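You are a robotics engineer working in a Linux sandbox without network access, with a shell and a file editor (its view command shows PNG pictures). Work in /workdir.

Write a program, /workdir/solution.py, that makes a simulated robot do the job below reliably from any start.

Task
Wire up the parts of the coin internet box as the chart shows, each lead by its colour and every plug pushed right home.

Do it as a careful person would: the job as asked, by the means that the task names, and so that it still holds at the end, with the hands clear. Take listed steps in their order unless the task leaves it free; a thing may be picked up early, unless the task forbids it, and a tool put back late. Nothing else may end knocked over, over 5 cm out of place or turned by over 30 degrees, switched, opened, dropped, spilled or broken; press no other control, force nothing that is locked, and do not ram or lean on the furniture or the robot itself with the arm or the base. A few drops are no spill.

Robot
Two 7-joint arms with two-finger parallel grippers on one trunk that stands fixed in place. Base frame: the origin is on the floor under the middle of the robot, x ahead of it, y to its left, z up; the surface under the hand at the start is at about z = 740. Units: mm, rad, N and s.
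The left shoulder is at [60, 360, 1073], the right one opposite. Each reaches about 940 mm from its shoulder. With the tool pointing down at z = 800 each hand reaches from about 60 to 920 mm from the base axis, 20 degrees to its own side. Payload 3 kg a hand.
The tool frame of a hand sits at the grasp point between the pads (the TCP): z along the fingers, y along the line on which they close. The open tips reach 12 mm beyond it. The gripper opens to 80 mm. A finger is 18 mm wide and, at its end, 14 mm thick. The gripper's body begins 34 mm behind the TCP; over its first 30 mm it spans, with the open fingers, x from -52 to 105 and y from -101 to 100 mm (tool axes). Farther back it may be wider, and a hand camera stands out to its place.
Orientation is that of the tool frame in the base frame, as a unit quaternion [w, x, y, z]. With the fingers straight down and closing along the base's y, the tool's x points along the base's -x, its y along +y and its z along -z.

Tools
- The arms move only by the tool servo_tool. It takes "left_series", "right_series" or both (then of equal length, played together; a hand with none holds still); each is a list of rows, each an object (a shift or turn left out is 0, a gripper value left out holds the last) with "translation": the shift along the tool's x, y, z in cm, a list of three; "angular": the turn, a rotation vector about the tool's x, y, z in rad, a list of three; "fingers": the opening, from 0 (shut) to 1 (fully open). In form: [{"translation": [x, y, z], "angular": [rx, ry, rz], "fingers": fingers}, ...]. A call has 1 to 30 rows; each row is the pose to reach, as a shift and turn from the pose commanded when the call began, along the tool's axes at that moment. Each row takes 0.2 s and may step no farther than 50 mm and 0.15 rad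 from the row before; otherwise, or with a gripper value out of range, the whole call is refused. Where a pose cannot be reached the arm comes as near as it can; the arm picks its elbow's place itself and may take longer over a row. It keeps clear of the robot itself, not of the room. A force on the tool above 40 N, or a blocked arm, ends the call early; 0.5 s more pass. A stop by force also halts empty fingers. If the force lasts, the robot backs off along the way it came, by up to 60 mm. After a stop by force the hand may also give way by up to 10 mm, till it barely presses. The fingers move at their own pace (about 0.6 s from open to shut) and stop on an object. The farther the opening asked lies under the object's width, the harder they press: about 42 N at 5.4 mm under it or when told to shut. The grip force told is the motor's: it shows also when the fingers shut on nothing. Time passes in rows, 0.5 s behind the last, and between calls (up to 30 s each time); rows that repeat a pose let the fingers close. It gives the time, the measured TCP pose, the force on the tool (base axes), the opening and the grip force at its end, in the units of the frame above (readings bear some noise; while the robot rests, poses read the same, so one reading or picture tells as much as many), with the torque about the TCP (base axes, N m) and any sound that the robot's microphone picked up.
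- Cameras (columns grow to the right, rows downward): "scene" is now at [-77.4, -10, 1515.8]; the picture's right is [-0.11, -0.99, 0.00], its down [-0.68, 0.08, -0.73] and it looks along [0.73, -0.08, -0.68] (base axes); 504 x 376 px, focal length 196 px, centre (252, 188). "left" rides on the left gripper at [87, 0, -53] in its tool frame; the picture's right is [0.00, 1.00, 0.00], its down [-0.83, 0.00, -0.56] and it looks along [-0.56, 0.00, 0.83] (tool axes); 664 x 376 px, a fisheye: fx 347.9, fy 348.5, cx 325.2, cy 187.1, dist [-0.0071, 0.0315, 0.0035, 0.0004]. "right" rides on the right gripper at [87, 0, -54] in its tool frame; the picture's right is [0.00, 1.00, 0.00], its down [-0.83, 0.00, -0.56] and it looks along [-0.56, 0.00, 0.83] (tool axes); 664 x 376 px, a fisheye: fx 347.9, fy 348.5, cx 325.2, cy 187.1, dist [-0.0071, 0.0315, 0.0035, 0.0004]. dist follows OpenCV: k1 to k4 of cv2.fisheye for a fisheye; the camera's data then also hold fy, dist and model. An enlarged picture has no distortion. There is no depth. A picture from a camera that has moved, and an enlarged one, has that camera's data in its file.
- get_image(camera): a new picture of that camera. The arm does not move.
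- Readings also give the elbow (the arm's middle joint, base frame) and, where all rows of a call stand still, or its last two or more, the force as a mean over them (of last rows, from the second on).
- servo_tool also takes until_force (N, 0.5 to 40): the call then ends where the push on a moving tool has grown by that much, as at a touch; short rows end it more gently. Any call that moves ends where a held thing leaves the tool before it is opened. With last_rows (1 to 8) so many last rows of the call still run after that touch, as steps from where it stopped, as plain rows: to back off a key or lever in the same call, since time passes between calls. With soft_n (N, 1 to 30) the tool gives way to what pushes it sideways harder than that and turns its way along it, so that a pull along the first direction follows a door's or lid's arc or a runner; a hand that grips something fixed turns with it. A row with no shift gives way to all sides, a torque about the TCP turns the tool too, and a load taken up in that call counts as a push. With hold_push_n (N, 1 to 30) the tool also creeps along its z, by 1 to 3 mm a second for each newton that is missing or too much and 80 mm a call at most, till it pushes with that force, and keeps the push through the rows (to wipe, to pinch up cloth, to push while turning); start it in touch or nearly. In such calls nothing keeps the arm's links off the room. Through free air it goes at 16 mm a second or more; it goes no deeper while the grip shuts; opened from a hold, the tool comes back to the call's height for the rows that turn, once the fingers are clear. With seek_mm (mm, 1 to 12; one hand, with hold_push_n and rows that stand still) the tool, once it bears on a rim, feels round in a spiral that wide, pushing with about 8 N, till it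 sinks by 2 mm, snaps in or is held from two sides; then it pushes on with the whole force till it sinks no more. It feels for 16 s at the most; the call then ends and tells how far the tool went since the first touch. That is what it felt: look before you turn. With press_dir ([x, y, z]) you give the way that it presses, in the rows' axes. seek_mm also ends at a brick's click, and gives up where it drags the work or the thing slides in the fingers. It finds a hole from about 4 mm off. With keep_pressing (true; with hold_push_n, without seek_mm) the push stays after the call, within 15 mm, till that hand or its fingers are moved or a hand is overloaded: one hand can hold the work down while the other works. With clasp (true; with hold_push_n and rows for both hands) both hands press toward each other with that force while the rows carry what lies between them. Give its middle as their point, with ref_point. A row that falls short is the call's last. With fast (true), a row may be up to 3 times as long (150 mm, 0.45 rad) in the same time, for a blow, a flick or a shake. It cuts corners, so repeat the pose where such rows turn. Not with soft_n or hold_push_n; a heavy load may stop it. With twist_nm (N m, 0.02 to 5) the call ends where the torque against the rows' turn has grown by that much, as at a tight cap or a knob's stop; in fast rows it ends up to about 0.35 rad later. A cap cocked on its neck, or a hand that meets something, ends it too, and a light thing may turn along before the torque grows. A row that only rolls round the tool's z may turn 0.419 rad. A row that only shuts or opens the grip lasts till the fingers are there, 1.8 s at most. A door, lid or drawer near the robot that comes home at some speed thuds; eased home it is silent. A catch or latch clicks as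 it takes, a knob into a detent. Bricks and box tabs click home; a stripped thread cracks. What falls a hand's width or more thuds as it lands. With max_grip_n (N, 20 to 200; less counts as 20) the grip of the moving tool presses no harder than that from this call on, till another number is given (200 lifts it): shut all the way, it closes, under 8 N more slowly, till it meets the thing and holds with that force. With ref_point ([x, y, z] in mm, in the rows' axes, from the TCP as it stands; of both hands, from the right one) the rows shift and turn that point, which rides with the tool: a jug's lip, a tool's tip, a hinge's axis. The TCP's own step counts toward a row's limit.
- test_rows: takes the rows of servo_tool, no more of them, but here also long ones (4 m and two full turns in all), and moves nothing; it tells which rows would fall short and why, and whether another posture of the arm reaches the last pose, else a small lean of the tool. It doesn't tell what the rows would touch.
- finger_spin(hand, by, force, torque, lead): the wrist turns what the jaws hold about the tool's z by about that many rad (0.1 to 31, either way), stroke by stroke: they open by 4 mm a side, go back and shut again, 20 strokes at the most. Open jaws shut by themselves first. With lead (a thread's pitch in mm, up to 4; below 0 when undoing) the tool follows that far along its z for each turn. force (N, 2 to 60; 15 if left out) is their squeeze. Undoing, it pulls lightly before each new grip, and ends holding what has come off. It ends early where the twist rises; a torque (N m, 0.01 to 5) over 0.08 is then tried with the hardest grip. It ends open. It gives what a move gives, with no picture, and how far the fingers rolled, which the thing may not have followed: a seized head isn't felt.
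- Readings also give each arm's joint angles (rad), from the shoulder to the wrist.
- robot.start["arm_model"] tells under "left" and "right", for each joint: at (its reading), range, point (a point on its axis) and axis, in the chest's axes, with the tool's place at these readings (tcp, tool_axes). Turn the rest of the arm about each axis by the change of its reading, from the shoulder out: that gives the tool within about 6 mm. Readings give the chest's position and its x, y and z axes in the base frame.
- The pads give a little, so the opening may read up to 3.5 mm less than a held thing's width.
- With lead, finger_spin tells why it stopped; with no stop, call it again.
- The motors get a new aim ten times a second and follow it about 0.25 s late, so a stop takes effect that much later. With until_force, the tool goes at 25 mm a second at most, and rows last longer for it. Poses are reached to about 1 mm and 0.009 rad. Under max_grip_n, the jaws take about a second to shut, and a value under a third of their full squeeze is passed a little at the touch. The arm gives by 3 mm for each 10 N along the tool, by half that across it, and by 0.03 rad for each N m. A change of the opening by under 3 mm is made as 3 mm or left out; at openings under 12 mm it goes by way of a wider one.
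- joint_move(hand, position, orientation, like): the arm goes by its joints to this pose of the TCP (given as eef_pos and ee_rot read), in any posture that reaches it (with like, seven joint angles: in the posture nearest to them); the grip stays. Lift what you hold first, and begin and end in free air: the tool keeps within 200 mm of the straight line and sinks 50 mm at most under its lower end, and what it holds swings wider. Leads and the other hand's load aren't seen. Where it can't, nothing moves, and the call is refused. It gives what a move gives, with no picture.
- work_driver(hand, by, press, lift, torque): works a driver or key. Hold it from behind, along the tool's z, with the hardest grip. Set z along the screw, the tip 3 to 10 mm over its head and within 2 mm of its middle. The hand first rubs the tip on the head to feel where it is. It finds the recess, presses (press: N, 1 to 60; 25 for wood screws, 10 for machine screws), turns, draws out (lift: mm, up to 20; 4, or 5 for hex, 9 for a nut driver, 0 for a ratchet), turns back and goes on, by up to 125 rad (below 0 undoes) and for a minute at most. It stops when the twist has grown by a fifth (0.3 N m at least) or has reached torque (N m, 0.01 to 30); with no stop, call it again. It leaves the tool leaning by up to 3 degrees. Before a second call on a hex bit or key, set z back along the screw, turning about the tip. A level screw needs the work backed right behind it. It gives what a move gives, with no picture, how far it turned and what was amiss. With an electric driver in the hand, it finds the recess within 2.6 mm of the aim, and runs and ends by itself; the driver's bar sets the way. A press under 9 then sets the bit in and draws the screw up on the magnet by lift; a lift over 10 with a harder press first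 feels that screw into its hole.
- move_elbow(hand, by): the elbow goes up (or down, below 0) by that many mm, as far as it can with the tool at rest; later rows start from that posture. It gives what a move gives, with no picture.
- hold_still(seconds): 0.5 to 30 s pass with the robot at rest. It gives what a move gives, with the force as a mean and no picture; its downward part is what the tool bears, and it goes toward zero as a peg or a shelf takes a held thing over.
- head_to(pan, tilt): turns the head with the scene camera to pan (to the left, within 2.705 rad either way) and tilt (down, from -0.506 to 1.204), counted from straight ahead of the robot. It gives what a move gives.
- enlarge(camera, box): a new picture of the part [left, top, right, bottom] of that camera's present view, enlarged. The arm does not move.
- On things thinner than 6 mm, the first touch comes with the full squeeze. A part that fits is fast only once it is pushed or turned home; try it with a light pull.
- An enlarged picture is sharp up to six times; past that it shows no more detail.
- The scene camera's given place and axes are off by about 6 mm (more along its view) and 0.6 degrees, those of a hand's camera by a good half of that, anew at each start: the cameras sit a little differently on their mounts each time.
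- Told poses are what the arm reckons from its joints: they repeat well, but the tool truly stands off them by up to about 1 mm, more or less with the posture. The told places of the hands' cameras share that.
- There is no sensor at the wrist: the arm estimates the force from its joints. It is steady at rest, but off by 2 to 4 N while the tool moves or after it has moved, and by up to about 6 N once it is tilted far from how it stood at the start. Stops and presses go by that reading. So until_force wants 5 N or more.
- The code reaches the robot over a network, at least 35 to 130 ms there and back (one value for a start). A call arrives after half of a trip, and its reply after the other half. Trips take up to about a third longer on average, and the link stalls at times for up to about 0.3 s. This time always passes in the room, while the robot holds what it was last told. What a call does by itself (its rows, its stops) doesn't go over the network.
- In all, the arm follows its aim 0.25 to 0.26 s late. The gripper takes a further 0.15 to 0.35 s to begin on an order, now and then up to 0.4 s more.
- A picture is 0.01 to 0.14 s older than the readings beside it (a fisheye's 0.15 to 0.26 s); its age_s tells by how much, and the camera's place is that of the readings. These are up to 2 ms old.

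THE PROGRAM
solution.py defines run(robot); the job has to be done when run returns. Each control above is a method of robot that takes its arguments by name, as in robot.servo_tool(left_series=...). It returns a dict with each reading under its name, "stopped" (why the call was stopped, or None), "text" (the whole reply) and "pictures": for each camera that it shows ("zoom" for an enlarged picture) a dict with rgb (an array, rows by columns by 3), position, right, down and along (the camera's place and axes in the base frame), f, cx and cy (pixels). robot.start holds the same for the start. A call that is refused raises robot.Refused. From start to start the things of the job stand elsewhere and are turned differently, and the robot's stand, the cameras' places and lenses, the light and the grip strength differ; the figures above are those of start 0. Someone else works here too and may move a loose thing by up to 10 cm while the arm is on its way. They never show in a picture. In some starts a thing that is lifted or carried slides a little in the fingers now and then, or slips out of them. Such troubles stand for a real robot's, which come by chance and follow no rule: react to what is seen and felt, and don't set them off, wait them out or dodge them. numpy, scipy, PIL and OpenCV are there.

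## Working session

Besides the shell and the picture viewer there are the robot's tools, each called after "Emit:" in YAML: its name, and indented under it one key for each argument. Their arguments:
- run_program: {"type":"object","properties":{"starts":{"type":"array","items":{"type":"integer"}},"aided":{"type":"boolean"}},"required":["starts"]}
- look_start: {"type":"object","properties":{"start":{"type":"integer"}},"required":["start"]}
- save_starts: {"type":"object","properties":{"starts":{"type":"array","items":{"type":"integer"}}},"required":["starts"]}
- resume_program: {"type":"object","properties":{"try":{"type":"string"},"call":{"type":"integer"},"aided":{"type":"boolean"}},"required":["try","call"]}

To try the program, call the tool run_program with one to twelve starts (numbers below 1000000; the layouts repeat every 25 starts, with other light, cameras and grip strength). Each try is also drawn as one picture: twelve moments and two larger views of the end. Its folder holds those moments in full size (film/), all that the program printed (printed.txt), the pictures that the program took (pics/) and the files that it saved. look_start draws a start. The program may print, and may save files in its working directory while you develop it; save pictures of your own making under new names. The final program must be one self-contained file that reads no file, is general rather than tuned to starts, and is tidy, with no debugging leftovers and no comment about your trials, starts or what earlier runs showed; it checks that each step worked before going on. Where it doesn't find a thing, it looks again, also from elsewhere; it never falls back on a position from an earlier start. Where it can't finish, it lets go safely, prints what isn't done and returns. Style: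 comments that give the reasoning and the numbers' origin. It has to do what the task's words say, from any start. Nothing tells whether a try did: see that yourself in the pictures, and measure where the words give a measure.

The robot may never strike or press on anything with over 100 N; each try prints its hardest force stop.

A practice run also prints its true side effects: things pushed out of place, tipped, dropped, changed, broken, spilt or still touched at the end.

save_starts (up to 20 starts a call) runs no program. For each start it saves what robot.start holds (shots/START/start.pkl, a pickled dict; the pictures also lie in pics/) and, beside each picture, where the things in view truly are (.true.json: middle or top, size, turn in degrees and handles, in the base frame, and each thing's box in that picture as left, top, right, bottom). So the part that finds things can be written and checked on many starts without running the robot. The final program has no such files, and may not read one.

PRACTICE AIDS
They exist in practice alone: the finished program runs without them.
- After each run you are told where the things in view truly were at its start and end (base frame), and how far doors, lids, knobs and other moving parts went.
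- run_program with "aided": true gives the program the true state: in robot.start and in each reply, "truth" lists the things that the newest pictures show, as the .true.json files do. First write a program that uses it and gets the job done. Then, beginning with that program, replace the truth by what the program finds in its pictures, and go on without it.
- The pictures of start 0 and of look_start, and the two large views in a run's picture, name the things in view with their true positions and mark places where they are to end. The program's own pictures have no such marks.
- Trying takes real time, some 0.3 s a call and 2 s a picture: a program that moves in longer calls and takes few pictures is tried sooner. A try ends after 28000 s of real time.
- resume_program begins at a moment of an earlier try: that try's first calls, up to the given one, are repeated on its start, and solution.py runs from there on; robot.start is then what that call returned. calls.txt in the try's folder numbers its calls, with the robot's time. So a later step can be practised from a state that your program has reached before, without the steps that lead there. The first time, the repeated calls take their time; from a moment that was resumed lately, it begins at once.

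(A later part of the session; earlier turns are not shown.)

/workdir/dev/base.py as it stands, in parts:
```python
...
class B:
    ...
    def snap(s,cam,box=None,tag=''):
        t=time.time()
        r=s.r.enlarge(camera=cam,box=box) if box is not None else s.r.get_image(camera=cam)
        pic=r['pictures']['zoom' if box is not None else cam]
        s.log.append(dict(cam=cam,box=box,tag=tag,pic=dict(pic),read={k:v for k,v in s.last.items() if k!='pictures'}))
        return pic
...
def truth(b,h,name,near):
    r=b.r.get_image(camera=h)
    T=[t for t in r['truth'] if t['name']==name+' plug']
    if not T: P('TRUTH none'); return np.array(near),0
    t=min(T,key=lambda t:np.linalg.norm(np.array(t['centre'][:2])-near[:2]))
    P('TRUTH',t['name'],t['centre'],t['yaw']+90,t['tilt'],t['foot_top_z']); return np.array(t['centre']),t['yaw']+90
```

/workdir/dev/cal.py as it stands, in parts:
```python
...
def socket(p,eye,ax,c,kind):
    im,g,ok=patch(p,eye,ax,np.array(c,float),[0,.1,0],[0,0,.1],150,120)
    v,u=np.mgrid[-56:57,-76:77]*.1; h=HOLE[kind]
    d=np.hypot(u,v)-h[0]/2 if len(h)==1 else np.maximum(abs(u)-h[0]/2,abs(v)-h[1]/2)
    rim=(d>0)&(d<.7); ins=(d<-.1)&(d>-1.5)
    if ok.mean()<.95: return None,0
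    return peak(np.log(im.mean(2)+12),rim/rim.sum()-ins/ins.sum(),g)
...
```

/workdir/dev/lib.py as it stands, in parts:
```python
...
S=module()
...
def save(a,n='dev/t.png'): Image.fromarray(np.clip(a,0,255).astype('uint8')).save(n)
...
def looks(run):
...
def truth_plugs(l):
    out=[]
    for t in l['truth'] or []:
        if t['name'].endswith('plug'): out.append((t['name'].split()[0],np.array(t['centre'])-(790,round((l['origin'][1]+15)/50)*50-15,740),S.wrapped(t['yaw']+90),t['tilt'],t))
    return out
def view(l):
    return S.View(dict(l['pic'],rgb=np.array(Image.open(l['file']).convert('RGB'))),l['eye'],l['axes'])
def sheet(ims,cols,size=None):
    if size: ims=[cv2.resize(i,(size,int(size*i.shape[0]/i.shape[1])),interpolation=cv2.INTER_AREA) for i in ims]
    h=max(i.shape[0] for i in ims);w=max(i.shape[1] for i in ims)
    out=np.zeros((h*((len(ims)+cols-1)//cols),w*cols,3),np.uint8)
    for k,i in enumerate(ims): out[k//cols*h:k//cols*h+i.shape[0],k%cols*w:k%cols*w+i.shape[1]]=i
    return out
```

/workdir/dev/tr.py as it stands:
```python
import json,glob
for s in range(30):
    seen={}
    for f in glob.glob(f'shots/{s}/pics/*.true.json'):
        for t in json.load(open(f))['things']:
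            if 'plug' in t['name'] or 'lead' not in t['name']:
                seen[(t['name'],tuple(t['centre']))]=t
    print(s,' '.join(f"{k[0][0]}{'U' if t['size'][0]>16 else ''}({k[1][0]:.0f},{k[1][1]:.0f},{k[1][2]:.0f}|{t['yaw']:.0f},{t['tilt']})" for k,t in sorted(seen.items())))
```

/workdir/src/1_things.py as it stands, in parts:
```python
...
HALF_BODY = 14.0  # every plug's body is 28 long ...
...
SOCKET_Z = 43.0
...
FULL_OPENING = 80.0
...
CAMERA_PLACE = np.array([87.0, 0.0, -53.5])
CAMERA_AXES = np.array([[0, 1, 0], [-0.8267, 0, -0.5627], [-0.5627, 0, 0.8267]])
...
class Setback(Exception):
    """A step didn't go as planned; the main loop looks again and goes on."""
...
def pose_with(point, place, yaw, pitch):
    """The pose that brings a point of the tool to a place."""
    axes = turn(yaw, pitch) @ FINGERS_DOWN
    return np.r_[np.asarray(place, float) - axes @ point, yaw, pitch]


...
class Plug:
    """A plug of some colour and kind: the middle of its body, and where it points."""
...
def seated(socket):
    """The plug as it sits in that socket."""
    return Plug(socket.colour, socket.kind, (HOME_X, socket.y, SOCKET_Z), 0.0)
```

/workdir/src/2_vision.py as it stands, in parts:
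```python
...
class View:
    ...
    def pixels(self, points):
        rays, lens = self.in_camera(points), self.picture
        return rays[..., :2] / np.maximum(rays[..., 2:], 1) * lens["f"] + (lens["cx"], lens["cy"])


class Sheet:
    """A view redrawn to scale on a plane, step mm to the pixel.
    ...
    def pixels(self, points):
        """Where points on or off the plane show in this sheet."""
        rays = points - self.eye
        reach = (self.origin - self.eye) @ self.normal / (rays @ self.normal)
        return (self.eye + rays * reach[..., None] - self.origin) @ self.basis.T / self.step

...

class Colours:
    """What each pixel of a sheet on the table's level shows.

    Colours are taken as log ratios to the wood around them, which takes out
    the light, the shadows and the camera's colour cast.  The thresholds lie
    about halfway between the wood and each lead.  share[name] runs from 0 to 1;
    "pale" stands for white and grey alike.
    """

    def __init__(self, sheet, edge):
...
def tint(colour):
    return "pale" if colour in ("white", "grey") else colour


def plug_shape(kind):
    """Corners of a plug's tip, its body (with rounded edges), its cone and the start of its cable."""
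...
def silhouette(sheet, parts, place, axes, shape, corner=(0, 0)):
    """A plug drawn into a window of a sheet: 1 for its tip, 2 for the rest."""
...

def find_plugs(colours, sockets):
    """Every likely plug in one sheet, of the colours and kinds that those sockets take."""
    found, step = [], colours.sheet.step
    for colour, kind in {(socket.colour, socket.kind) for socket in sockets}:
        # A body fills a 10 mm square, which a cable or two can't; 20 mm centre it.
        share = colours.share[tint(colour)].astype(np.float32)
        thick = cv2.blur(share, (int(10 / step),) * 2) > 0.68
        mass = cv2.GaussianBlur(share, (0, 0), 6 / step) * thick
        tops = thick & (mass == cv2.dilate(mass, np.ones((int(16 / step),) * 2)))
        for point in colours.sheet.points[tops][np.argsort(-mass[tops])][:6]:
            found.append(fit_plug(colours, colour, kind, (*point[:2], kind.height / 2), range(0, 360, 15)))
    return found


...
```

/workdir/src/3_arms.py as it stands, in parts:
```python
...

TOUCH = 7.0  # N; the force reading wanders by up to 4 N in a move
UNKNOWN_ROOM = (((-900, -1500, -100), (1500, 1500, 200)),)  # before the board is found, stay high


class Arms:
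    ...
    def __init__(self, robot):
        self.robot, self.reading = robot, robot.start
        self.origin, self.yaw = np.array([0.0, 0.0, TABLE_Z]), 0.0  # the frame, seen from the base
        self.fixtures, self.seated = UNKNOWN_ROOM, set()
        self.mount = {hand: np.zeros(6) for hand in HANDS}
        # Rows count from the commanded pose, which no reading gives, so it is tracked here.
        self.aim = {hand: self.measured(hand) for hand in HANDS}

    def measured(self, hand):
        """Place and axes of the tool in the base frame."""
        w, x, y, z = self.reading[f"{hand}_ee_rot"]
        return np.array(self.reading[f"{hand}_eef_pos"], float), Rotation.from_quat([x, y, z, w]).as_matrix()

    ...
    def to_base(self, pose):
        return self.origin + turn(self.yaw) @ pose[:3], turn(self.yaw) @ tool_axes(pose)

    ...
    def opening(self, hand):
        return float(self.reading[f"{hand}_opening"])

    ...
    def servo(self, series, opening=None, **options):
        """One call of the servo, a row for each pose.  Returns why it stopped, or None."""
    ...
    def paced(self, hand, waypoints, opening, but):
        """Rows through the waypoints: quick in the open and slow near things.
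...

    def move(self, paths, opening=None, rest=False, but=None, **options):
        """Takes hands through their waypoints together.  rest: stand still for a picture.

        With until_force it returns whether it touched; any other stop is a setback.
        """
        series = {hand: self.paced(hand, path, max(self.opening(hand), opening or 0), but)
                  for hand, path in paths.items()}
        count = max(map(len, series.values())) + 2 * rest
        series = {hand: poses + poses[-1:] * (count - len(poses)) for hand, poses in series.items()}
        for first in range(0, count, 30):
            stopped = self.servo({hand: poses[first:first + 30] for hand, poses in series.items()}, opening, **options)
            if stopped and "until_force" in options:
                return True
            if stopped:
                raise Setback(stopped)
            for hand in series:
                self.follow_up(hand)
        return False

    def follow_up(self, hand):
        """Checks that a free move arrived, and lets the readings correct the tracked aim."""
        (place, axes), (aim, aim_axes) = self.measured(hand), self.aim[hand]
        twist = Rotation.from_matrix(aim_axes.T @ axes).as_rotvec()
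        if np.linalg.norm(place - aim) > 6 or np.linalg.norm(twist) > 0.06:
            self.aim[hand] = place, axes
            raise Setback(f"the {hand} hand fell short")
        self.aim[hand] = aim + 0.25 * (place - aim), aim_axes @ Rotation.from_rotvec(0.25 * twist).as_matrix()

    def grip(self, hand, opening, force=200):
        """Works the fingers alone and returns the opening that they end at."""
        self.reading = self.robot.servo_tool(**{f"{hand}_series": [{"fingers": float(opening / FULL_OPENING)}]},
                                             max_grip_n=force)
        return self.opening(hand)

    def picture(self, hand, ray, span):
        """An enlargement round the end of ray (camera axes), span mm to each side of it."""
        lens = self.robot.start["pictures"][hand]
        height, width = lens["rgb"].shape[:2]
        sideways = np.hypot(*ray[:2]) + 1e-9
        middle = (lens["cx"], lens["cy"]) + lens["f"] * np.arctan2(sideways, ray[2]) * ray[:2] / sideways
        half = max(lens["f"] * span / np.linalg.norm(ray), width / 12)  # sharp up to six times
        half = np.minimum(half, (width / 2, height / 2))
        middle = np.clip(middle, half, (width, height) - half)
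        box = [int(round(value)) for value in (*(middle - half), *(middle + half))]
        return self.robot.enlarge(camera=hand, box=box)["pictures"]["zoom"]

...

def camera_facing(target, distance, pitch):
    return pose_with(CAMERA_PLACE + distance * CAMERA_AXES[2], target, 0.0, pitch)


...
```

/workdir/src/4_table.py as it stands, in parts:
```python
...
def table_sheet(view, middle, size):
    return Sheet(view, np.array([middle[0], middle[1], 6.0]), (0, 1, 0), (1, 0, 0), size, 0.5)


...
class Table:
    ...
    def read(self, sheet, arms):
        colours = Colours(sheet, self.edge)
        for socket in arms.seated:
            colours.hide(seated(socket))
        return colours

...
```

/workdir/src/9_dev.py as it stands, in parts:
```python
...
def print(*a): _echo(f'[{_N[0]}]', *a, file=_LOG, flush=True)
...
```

View /workdir/dev/t.png

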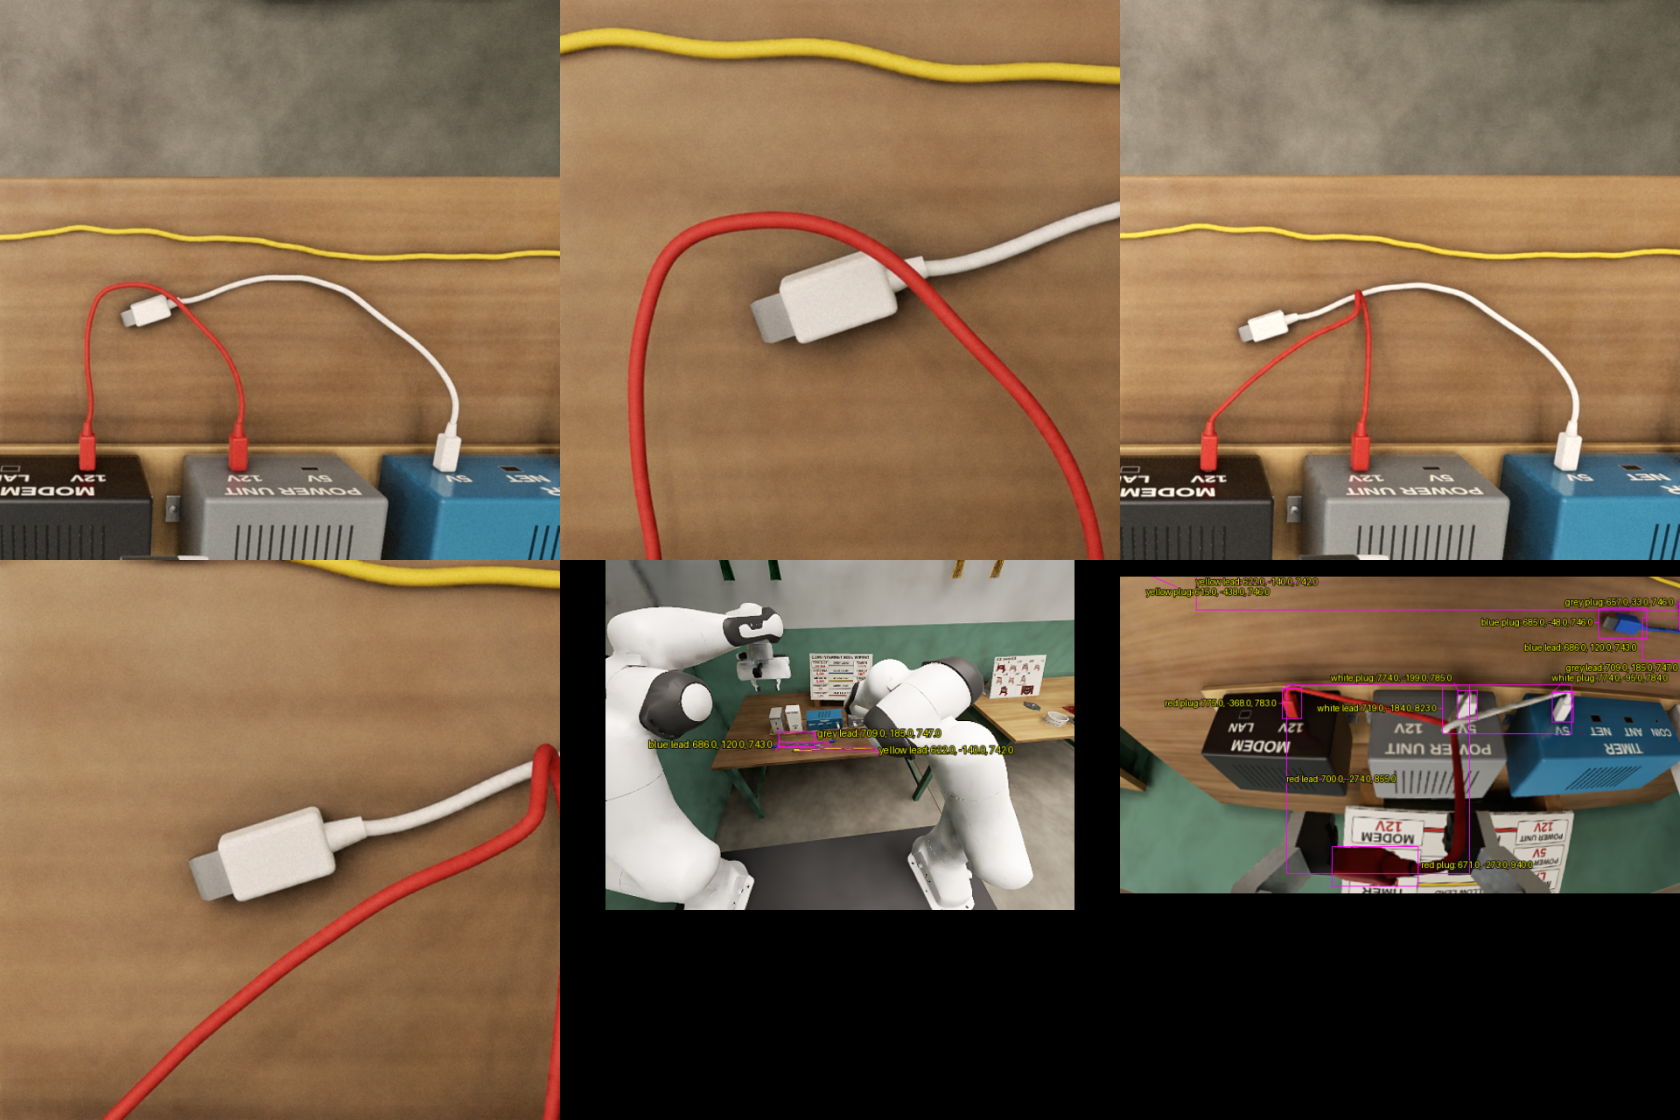

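```bash
cd /workdir && cat > dev/seats.py <<'E'
from lib import *
for run in sys.argv[1:]:
    H={}
    for l in looks(run):
        for name in l['seated']:
            s=[k for k in S.SOCKETS if k.name==name][0]
            T=[t for t in truth_plugs(l) if t[0]==s.colour and np.linalg.norm(t[1]-(-14,s.y,43))<25]
            if T:
                t=T[0];off=(s.kind.tip-10)/2;v=(round(t[1][0]-off+14,1),int(t[2]),t[3])
                if name not in H or H[name][-1][1:]!=v: H.setdefault(name,[]).append((l['n'],*v))
    print(run)
    for k,v in H.items(): print('  ',k,' '.join(f'{n}:{x:+.1f}/{h}/{t}' for n,x,h,t in v)[:250])
E
python3 dev/seats.py 014_start0 014_start1 014_start3
python3 - <<'E'
import sys; sys.path.insert(0,'dev')
from lib import *
ims=[]
for run in ('014_start1','014_start3'):
  L=[l for l in looks(run) if l['span']==185][-4:]
  for s in S.SOCKETS:
    best=min(L,key=lambda l:abs(l['target'][1]-s.y)+0.3*abs(l['eye'][1]-s.y))
    sh=S.Sheet(view(best),np.array([-15,s.y,49.]),(0,1,0),(1,0,0),(36,70),0.2)
    im=np.clip(sh.rgb,0,255).astype('uint8').copy()
    for x in (0,-28):
        p=sh.pixels(np.array([x,s.y,49.])).astype(int); im[p[1],:30]=(0,255,0); im[p[1],-30:]=(0,255,0)
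    ims.append(im)
save(sheet(ims,9))
E
```

```text
014_start0
   POWER UNIT 5V 82:-0.5/3/89 93:-0.5/4/89 102:-0.5/3/90 117:-0.5/4/90
   TIMER 5V 102:-2.0/94/88 117:-2.0/93/88 128:-2.0/93/89 149:-2.0/89/89
   MODEM 12V 138:-1.0/-1/87 149:-1.0/-1/88
014_start1
   TIMER COIN 104:-1.0/0/90
   MODEM 12V 125:-1.0/-1/87 149:-1.0/-1/88 164:-1.0/0/89 184:-1.0/0/90 259:-2.0/-2/90 270:-2.0/-3/92
   POWER UNIT 12V 184:-1.0/3/88 259:-1.0/1/90
   TIMER 5V 203:+0.0/0/89 278:+0.0/0/90
   ANTENNA LAN 222:-0.5/0/90
   TIMER ANT 243:-0.5/0/88 309:-0.5/0/89
   POWER UNIT 5V 278:-0.5/0/88
   MODEM LAN 298:-0.5/0/90
014_start3
   MODEM 12V 98:+0.0/0/91 298:+0.0/-2/90
   POWER UNIT 12V 117:-2.0/0/92 266:-2.0/-1/92 298:-2.0/-1/91
   TIMER ANT 191:-0.5/1/89 238:-0.5/0/90
   ANTENNA LAN 246:-0.5/-2/88 277:-0.5/-2/89
   TIMER 5V 266:+0.0/0/89 298:+0.0/1/90
   TIMER COIN 287:-1.0/0/88
```

View /workdir/dev/t.png

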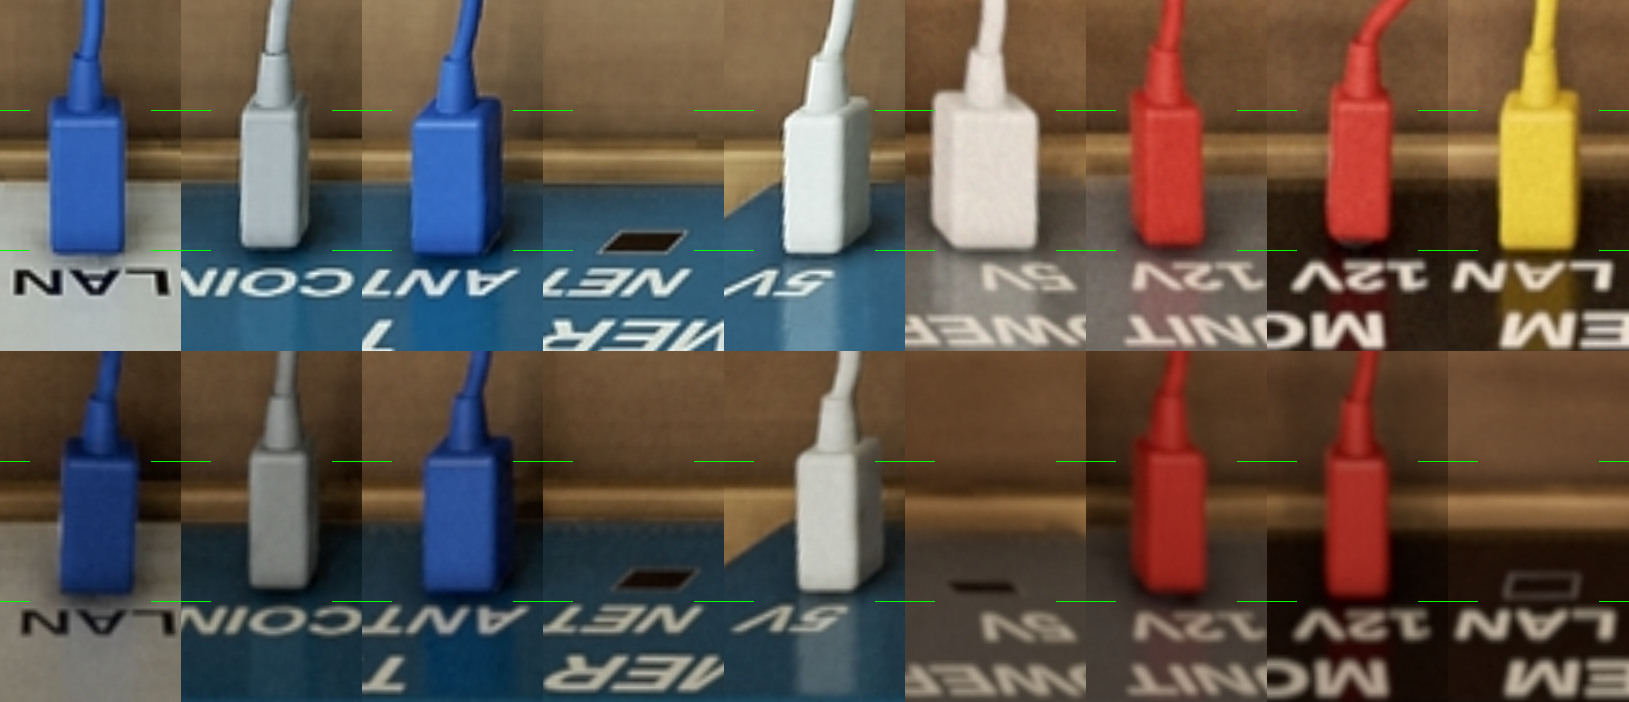

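```bash
cd /workdir
sed -n '/^\[23\]/,/^\[51\]/p' runs/014_start3/log.txt | cut -c1-170 | grep -v TABLE; grep -h -A4 'fetch' runs/014_start*/log.txt | grep max_grip | sed 's/.* o //' | cut -c1-5 | tr '\n' ' '; python3 dev/tr.py 2>/dev/null | head -30 | cut -c1-220
```

```text
[23] fetch white right [ -77. -348.    6.] -94 [ -78. -348.   23.   -4.   25.] 0.5 [-120. -369.   23.   22.   25.]
[25]    . servo r 10  [-77.3, -348.5, 38.0] F [-0.7, -0.1, 0.9] o 64.1   t 23.4 J [-0.1, -0.1, 0.3]
[26]    . servo r 1 {'until_force': 7.0} [-77.8, -348.1, 22.9] F [0.2, 0.3, 1.6] o 64.1   t 24.5 J [-0.1, -0.1, 0.3]
[27]    . servo r 1 {'max_grip_n': 20} [-77.8, -348.2, 23.4] F [-1.3, 0.6, 3.2] o 43.9  stopped in row 1 (right hand): the force on the tool passed its limit at 40 N (the
[28]    . servo r 8  [-120.3, -368.2, 32.1] F [-0.8, 2.5, 0.9] o 47.0   t 28.2 J [-0.4, -0.1, -0.1]
[29]    . servo r 1 {'until_force': 7.0} [-120.5, -368.1, 22.9] F [0.1, 1.7, 1.8] o 47.0   t 29.1 J [-0.4, -0.1, -0.1]
[30]    . servo r 1 {'max_grip_n': 200} [-120.5, -368.1, 22.7] F [0.1, 1.4, 1.5] o 64.1   t 30.1 J [-0.4, -0.1, -0.1]
[31]    . servo r 2  [-120.5, -368.7, 48.3] F [0.0, 1.7, 1.3] o 64.1   t 31.1 J [-0.4, -0.1, -0.1]
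[32]    . servo rr 14  [-126.2, -374.4, 400.1] F [-1.4, -0.3, 1.0] o 64.1   t 34.5 J [-0.3, 1.8, 0.2]
[37]    . servo rr 8  [-62.0, -349.7, 219.3] F [-1.3, 1.1, 1.4] o 64.1   t 40.5 J [-0.4, 1.3, 0.3]
[38] fetch white right [ -77. -350.    6.] -94 [ -77. -350.   23.   -4.   25.] 0.5 [-120. -370.   23.   22.   25.]
[40]    . servo r 10  [-77.1, -349.4, 37.8] F [-2.5, 2.1, 1.4] o 64.1   t 43.3 J [-1.2, 0.1, 1.1]
[41]    . servo r 1 {'until_force': 7.0} [-77.1, -349.4, 22.6] F [-1.2, 1.4, 2.0] o 64.1   t 44.5 J [-1.2, 0.1, 1.2]
[42]    . servo r 1 {'max_grip_n': 20} [-77.4, -349.6, 24.3] F [-1.5, -0.6, 6.0] o 26.9   t 47.0 J [-1.2, 0.1, 1.2]
[43]    . servo r 8  [-120.4, -370.0, 32.0] F [-0.4, 1.2, 2.3] o 26.9   t 49.2 J [-1.2, 0.0, 0.5]
[44]    . servo r 1 {'until_force': 7.0} [-120.4, -370.4, 24.4] F [-0.6, 1.1, 4.4] o 26.9   t 50.0 J [-1.2, -0.0, 0.5]
[45]    . servo r 1 {'max_grip_n': 200} [-120.6, -370.1, 23.2] F [-1.2, 0.9, 2.5] o 64.1   t 51.4 J [-1.2, -0.0, 0.5]
[46]    . servo r 2  [-120.4, -370.2, 48.1] F [0.4, 1.8, 1.3] o 64.1   t 52.4 J [-1.2, 0.1, 0.5]
[47]    . servo rr 14  [-126.2, -373.6, 399.5] F [1.0, 1.7, 0.2] o 64.1   t 55.7 J [-0.4, 1.9, 0.3]
26.9  26.9  27.0  27.0  27.0  27.0  27.0  27.0  43.9  26.9  26.9  27.4  26.9  26.9  26.9  0 b(681,287,746|1,90) b(685,-48,746|-179,90) g(748,28,746|180,90) r(713,-539,746|172,90) r(752,-230,746|-6,90) w(749,-120,746|9,90) wU(766,-429,746|-177,90) y(615,-438,746|178,90) y(634,157,746|-2,90)
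1 b(602,-132,746|173,90) b(658,198,746|-9,90) g(755,-19,746|175,90) r(718,-599,746|170,90) r(772,-292,746|-10,90) w(687,-55,746|8,90) wU(735,-363,746|-172,90) y(618,-596,746|179,90) y(634,-1,746|-7,90)
2 b(665,10,746|173,90) b(706,342,746|-7,90) g(708,55,746|175,90) r(747,-513,746|176,90) r(778,-204,746|-5,90) w(666,-93,746|18,90) wU(772,-386,747|-160,88) y(634,187,746|0,90) y(638,-408,746|-180,90)
3 b(637,321,746|7,90) b(676,-12,746|-173,90) g(743,111,746|-178,90) r(647,-127,746|17,90) r(742,-423,746|-160,90) wU(713,-313,746|176,90) w(724,-3,746|-3,90) y(608,-405,746|176,90) y(648,188,746|-4,90)
4 b(766,224,746|1,90) b(771,-111,746|-179,90) g(712,-109,746|-178,90) r(637,-601,746|177,90) r(651,-290,746|-3,90) w(682,-203,746|14,90) wU(762,-504,746|-166,90) y(600,72,746|0,90) y(602,-523,746|-180,90)
5 b(619,-68,746|132,90) b(767,206,746|6,90) g(690,54,746|180,90) r(633,-372,746|175,90) r(656,-61,746|-5,90) wU(693,-300,746|164,90) w(772,0,747|-18,88) y(735,162,746|8,90) y(750,-431,746|-180,90)
6 b(641,286,746|1,90) b(645,-48,746|-179,90) g(720,21,746|-180,90) r(643,-443,746|176,90) r(663,-133,746|-4,90) w(760,-28,746|1,90) wU(765,-339,746|-179,90) y(725,-488,746|178,90) y(744,107,746|-2,90)
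7 b(652,8,746|176,90) b(678,341,746|-4,90) g(687,39,746|178,90) r(652,-185,747|30,88) r(756,-475,746|-165,90) wU(646,-366,746|152,90) w(656,-73,746|26,90) y(627,136,746|0,90) y(630,-459,746|-180,90)
8 b(645,31,746|177,90) b(666,366,746|-3,90) g(740,50,746|-178,90) r(749,-90,746|3,90) r(766,-401,746|-177,90) w(707,-47,746|2,90) wU(719,-358,746|-178,90) y(597,-386,746|180,90) y(601,209,746|0,90)
9 b(658,-85,746|169,90) b(726,243,746|-11,90) g(748,-52,746|-177,90) r(752,-484,746|179,90) r(755,-173,746|-1,90) w(685,-151,746|6,90) wU(719,-460,746|-174,90) y(617,-63,746|4,90) y(655,-657,746|-176,90)
10 b(745,109,746|13,90) b(769,-223,746|-177,90) g(695,-16,746|175,90) r(669,-563,746|179,90) r(675,-252,746|-1,90) w(719,-35,746|7,90) wU(752,-344,746|-174,90) y(595,-531,746|179,90) y(609,64,746|-1,90)
11 b(680,378,746|15,90) b(762,54,746|-168,90) g(715,33,746|173,90) r(703,-549,746|169,90) r(761,-243,746|-11,90) w(599,-24,746|6,90) wU(636,-333,746|-174,90) y(704,-466,746|177,90) y(705,125,748|17,85)
12 b(660,208,746|1,90) b(666,-126,746|-179,90) g(739,-41,746|-176,90) r(666,-541,746|175,90) r(688,-231,746|-5,90) w(699,-107,746|0,90) wU(702,-418,746|-180,90) y(595,109,746|2,90) y(615,-485,746|-178,90)
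13 b(670,401,746|3,90) b(683,67,746|-178,90) g(735,103,746|-176,90) r(658,-392,746|176,90) r(675,-81,746|-4,90) w(707,-3,746|3,90) wU(722,-314,746|-180,90) y(737,-415,746|169,90) y(744,179,746|-1,90)
14 b(642,232,746|3,90) b(658,-102,746|-177,90) g(724,4,746|174,90) r(670,-462,746|160,90) r(773,-168,747|-23,87) w(759,-56,746|-7,90) wU(760,-368,746|179,90) y(597,-504,746|180,90) y(600,91,746|0,90)
15 b(669,-1,746|172,90) b(717,331,746|-8,90) g(711,1,746|-177,90) r(741,-543,746|-177,90) r(778,-239,746|-2,90) w(753,-152,746|1,90) wU(770,-462,746|-177,89) y(694,124,746|1,90) y(710,-471,746|-179,90)
16 b(662,265,746|-2,90) b(666,-70,746|-175,90) g(747,28,746|-175,90) r(761,-523,746|179,90) r(765,-212,746|-2,90) w(708,-71,746|11,90) wU(749,-379,749|179,93) y(630,-482,746|179,90) y(641,113,746|-3,90)
17 b(603,-75,746|178,90) b(618,260,746|-2,90) g(723,58,746|176,90) r(665,-225,746|13,90) r(736,-528,746|-167,90) w(730,-106,746|4,90) wU(736,-417,747|170,87) y(684,66,746|9,90) y(777,-522,746|-171,90)
18 b(689,138,746|16,90) b(767,-189,746|-173,90) g(711,-40,746|171,90) r(745,-564,746|176,90) r(777,-254,746|-6,90) w(695,-202,746|12,90) wU(766,-506,746|-169,88) y(632,-492,746|179,90) y(643,103,746|-1,90)
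19 b(670,2,746|169,90) b(739,330,746|-11,90) g(718,12,746|179,90) r(679,-157,747|11,87) r(735,-462,746|-170,90) wU(737,-362,746|-179,90) w(760,-53,746|-8,90) y(634,-476,746|169,90) y(745,108,746|-11,90)
20 b(598,-45,746|172,90) b(641,285,746|1,90) g(696,9,746|-176,90) r(619,-489,746|173,90) r(655,-179,746|-7,90) wU(713,-421,746|176,90) w(731,-111,746|-4,90) y(602,204,746|8,90) y(610,-389,746|178,90)
21 b(717,327,746|7,90) b(754,-5,746|-173,90) g(695,-55,746|173,90) r(740,-243,746|2,90) r(755,-554,746|-178,90) w(691,-142,746|6,90) wU(725,-452,746|-174,90) y(597,-474,746|177,90) y(628,120,746|-3,90)
22 b(678,91,746|176,90) b(702,425,746|-4,90) g(745,85,746|-179,90) r(741,-122,746|3,90) r(759,-433,746|-177,90) w(675,-21,746|4,90) wU(701,-331,746|-176,90) y(610,-383,746|178,90) y(633,211,746|-2,90)
23 b(679,273,746|2,90) b(688,-62,746|-178,90) g(690,43,746|-178,90) r(692,-478,746|169,90) r(749,-172,746|-11,90) wU(764,-391,746|178,90) w(773,-80,746|-2,90) y(670,-589,746|172,90) y(751,1,746|-8,90)
24 b(551,-15,727|134,59) b(658,292,746|-9,90) g(749,46,746|175,90) r(669,-194,746|11,90) r(731,-499,746|-169,90) w(714,-76,746|2,90) wU(726,-387,746|-178,90) y(596,86,746|3,90) y(637,-507,746|-176,90)
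25 b(681,287,746|1,90) b(685,-48,746|-179,90) g(748,28,746|180,90) r(713,-539,746|172,90) r(752,-230,746|-6,90) w(749,-120,746|9,90) wU(766,-429,746|-177,90) y(615,-438,746|178,90) y(634,157,746|-2,90)
26 b(602,-132,746|173,90) b(658,198,746|-9,90) g(755,-19,746|175,90) r(718,-599,746|170,90) r(772,-292,746|-10,90) w(687,-55,746|8,90) wU(735,-363,746|-172,90) y(618,-596,746|179,90) y(634,-1,746|-7,90)
27 b(665,10,746|173,90) b(706,342,746|-7,90) g(708,55,746|175,90) r(747,-513,746|176,90) r(778,-204,746|-5,90) w(666,-93,746|18,90) wU(772,-386,747|-160,88) y(634,187,746|0,90) y(638,-408,746|-180,90)
28 b(637,321,746|7,90) b(676,-12,746|-173,90) g(743,111,746|-178,90) r(647,-127,746|17,90) r(742,-423,746|-160,90) wU(713,-313,746|176,90) w(724,-3,746|-3,90) y(608,-405,746|176,90) y(648,188,746|-4,90)
29 b(766,224,746|1,90) b(771,-111,746|-179,90) g(712,-109,746|-178,90) r(637,-601,746|177,90) r(651,-290,746|-3,90) w(682,-203,746|14,90) wU(762,-504,746|-166,90) y(600,72,746|0,90) y(602,-523,746|-180,90)
```

```bash
cd /workdir && cp -r src src_v1 && python3 - <<'E'
def sub(f,a,b):
    s=open(f).read(); assert s.count(a)==1,(f,a,s.count(a)); open(f,'w').write(s.replace(a,b))
def between(f,a,b,new):
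    s=open(f).read(); i=s.index(a); j=s.index(b,i); open(f,'w').write(s[:i]+new+s[j:])
f='src/3_arms.py'
sub(f,'''TOUCH = 7.0  # N; the force reading wanders by up to 4 N in a move
''','''TOUCH = 7.0  # N; the force reading wanders by up to 4 N in a move
SNAG = 12.0  # N; and by 6 N as the wrist turns, while a free cable drags with 2 N at most
''')
sub(f,'''        self.fixtures, self.seated = UNKNOWN_ROOM, set()
''','''        self.fixtures = UNKNOWN_ROOM
        self.seated, self.tried = set(), set()  # sockets that have latched, and that a plug was pushed at
''')
between(f,'    def move(self, paths','    def picture(self','''    def move(self, paths, opening=None, rest=False, but=None, **options):
        """Takes hands through their waypoints together.  rest: stand still for a picture."""
        series = {hand: self.paced(hand, path, max(self.opening(hand), opening or 0), but)
                  for hand, path in paths.items()}
        count = max(map(len, series.values())) + 2 * rest
        series = {hand: poses + poses[-1:] * (count - len(poses)) for hand, poses in series.items()}
        for first in range(0, count, 30):
            stopped = self.servo({hand: poses[first:first + 30] for hand, poses in series.items()}, opening, **options)
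            if stopped:
                raise Setback(stopped)
            if not all([self.arrived(hand) for hand in series]):
                raise Setback("an arm fell short")

    def arrived(self, hand):
        """Whether a free move arrived.  The readings also correct the tracked aim."""
        (place, axes), (aim, aim_axes) = self.measured(hand), self.aim[hand]
        twist = Rotation.from_matrix(aim_axes.T @ axes).as_rotvec()
        near = np.linalg.norm(place - aim) < 6 and np.linalg.norm(twist) < 0.06
        trust = 0.25 if near else 1.0
        self.aim[hand] = aim + trust * (place - aim), aim_axes @ Rotation.from_rotvec(trust * twist).as_matrix()
        return near

    def feel(self, hand, target, force, stride):
        """Goes straight to target until the force has grown by that much; returns whether it has.

        A stop takes more than a row to act, and the arm pushes back with 3.3 N a mm,
        so the force overshoots by about 4 N for each mm of stride.
        """
        pose = self.pose(hand)
        count = int(np.clip(np.ceil(np.linalg.norm((target - pose)[:3]) / stride), 1, 30))
        return bool(self.servo({hand: list(np.linspace(pose, target, count + 1)[1:])}, until_force=force))

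    def grip(self, hand, opening, force=200):
        """Works the fingers alone and returns the opening that they end at."""
        for _ in range(3):  # a pad that rides up on something stops the call, and the hand gives way
            self.reading = self.robot.servo_tool(**{f"{hand}_series": [{"fingers": float(opening / FULL_OPENING)}]},
                                                 max_grip_n=force)
            if not self.reading["stopped"]:
                break
            self.aim[hand] = self.measured(hand)
        return self.opening(hand)

    def joints(self, hand):
        return np.array(self.reading[f"{hand}_joint angles"])

    def take_posture(self, hand, pose, like):
        """Goes by the joints to a pose high in the air, in the posture nearest to like."""
        place, axes = self.to_base(pose)
        x, y, z, w = Rotation.from_matrix(axes).as_quat()
        self.reading = self.robot.joint_move(hand=hand, position=place.tolist(), orientation=[w, x, y, z],
                                             like=like.tolist())
        self.aim[hand] = self.measured(hand)

''')
sub(f,'''def camera_facing(target, distance, pitch):
    return pose_with(CAMERA_PLACE + distance * CAMERA_AXES[2], target, 0.0, pitch)
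''','''def camera_facing(target, distance, pitch, above=0.0):
    """The pose that shows target that many degrees above the picture's middle."""
    ray = np.cos(np.radians(above)) * CAMERA_AXES[2] - np.sin(np.radians(above)) * CAMERA_AXES[1]
    return pose_with(CAMERA_PLACE + distance * ray, target, 0.0, pitch)
''')
f='src/2_vision.py'
sub(f,'''class Colours:
''','''def find_top_edge(view, plug, socket):
    """How much higher than thought a held plug is, going by the top edge of its body.

    The edge shows between the pads against the bare face of the box, under the socket.
    """
    edge = plug.place + (HALF_BODY - 0.5, 0, plug.kind.height / 2)
    sheet = Sheet(view, edge, (0, 1, 0), (0, 0, 1), (5, 11), 0.1)
    colour = np.log(sheet.rgb.mean(1) + 10)
    change = np.linalg.norm(colour[6:] - colour[:-6], axis=1)
    rim = sheet.pixels(np.array([0, socket.y, SOCKET_Z - socket.kind.hole[-1] / 2 - 1.8]))[1]
    change = change[:max(int(rim) - 6, 3)]
    tops = np.flatnonzero((change[1:-1] >= change[:-2]) & (change[1:-1] > change[2:])
                          & (change[1:-1] > max(0.25, 0.4 * change.max())))
    return sheet.points[tops[-1] + 4, 0, 2] - edge[2] if len(tops) else 0.0


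class Colours:
''')
sub(f,'''def find_plugs(colours, sockets):
''','''def find_in_socket(colours, socket):
    """How far a plug stands out of that socket, or None if there is none."""
    sheet, parts = colours.sheet, plug_shape(socket.kind)[:3]
    worth = (colours.share[tint(socket.colour)] - (1 - colours.filled)) * colours.valid
    fits = []
    for gap, aside in itertools.product(np.arange(-2, socket.kind.tip, 0.5), (-1.5, 0, 1.5)):
        body = silhouette(sheet, parts, seated(socket).place + (-gap, aside, 0), np.eye(3), worth.shape) == 2
        fits.append((worth[body].sum(), (body & colours.valid).sum(), gap))
    score, area, gap = max(fits)
    return gap if score > 0.4 * area else None


def find_plugs(colours, sockets):
''')
E
cat > dev/t_edge.py <<'E'
from lib import *
for run in sys.argv[1:]:
    txt=open(f'runs/{run}/log.txt').read();L=looks(run);out=[]
    for l in L:
        if l['span']!=24: continue
        v=view(l);sock=min(S.SOCKETS,key=lambda s:abs(s.y-l['target'][1]))
        m=re.search(rf'\[{l["n"]}\] hole .*hold \[(.*?)\]',txt);hold=np.array(m.group(1).split(),float)
        place=l['tool'][0]+l['tool'][1]@hold
        t=min(truth_plugs(l),key=lambda t:np.linalg.norm(t[1]-place))
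        out.append(f"{l['n']}{sock.colour[0]}:{S.find_top_edge(v,S.Plug(sock.colour,sock.kind,place,0),sock):+.1f}(t{t[3]} x{t[1][0]-place[0]:+.0f} z{t[1][2]-place[2]:+.0f})")
    print(run,' '.join(out))
    Q=[l for l in L if l['span']==185]
    for k in range(0,len(Q),4):
        if k%12 and k<len(Q)-4: continue
        C=[S.Colours(S.table_sheet(view(l),(-135,l['target'][1]),(364,300)),-219.5) for l in Q[k:k+4]]
        t0=time.time();r=[]
        for s in S.SOCKETS:
            c=C[int(np.argmin([abs(l['target'][1]-s.y) for l in Q[k:k+4]]))]
            r.append(('*' if s.name in Q[k]['seated'] else '')+str(S.find_in_socket(c,s)))
        print('   ',Q[k]['n'],' '.join(r),round(time.time()-t0,1))
E
python3 dev/t_edge.py 014_start0 014_start1 014_start3
```

```text
014_start0 74w:+0.5(t89 x-1 z+1) 93w:+0.3(t90 x+0 z+0) 128r:-0.5(t90 x-0 z-1) 149r:+1.0(t88 x+5 z+1)
    18 None None None None None None None None None 0.4
    63 None None None None None None None None None 0.4
    117 None None None None *1.0 *-1.0 None None None 0.4
    138 None None None None *1.5 *-1.0 None *-1.5 None 0.4
014_start1 96g:-0.1(t90 x+2 z+0) 115r:-0.3(t90 x+0 z-0) 149r:+0.0(t89 x+1 z-0) 175r:+0.1(t88 x+1 z+0) 195w:+0.0(t90 x+0 z-0) 214b:-0.3(t90 x+4 z+0) 233b:+1.5(t90 x+3 z-0) 270w:+0.9(t90 x+1 z+1) 289y:+0.8(t94 x+2 z+0) 309y:-0.3(t90 x+2 z-1) 330y:+0.3(t90 x+2 z+0)
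    18 None None None None None None None None None 0.4
    54 None None None None None None None None None 0.4
    104 None *-1.5 None None None None None None None 0.7
    164 None *-1.0 None None None None None *0.0 None 0.7
    222 *-0.5 *0.0 None None *-1.0 None *-0.5 *1.0 None 0.7
    278 *0.0 *0.5 *-1.5 None *-2.0 *-1.0 *1.0 *0.5 None 0.6
    319 *-0.5 *-1.0 *-1.5 None *-2.0 *-0.5 *1.5 *2.0 *0.0 0.7
014_start3 89r:+0.8(t93 x+0 z-1) 109r:+1.4(t94 x-0 z-0) 162g:+1.0(t90 x+4 z+1) 183b:+0.5(t90 x+3 z+0) 238b:-1.0(t90 x+4 z-0) 257w:+0.9(t90 x+0 z+1) 277g:+0.6(t89 x+2 z+1) 298w:+0.6(t88 x+4 z+0)
    18 None None None None None None None None None 0.7
    63 None None None None None None None None None 0.5
    117 None None None None None None *2.0 *1.0 None 0.4
    144 None None None None None None *2.5 *2.0 None 0.4
    191 None None *1.0 None None None *2.5 *1.5 None 0.6
    227 None None *1.5 None None None *3.5 *0.5 None 0.6
    287 *1.0 *0.0 *1.5 None *1.0 None *2.0 *0.5 None 0.6
```

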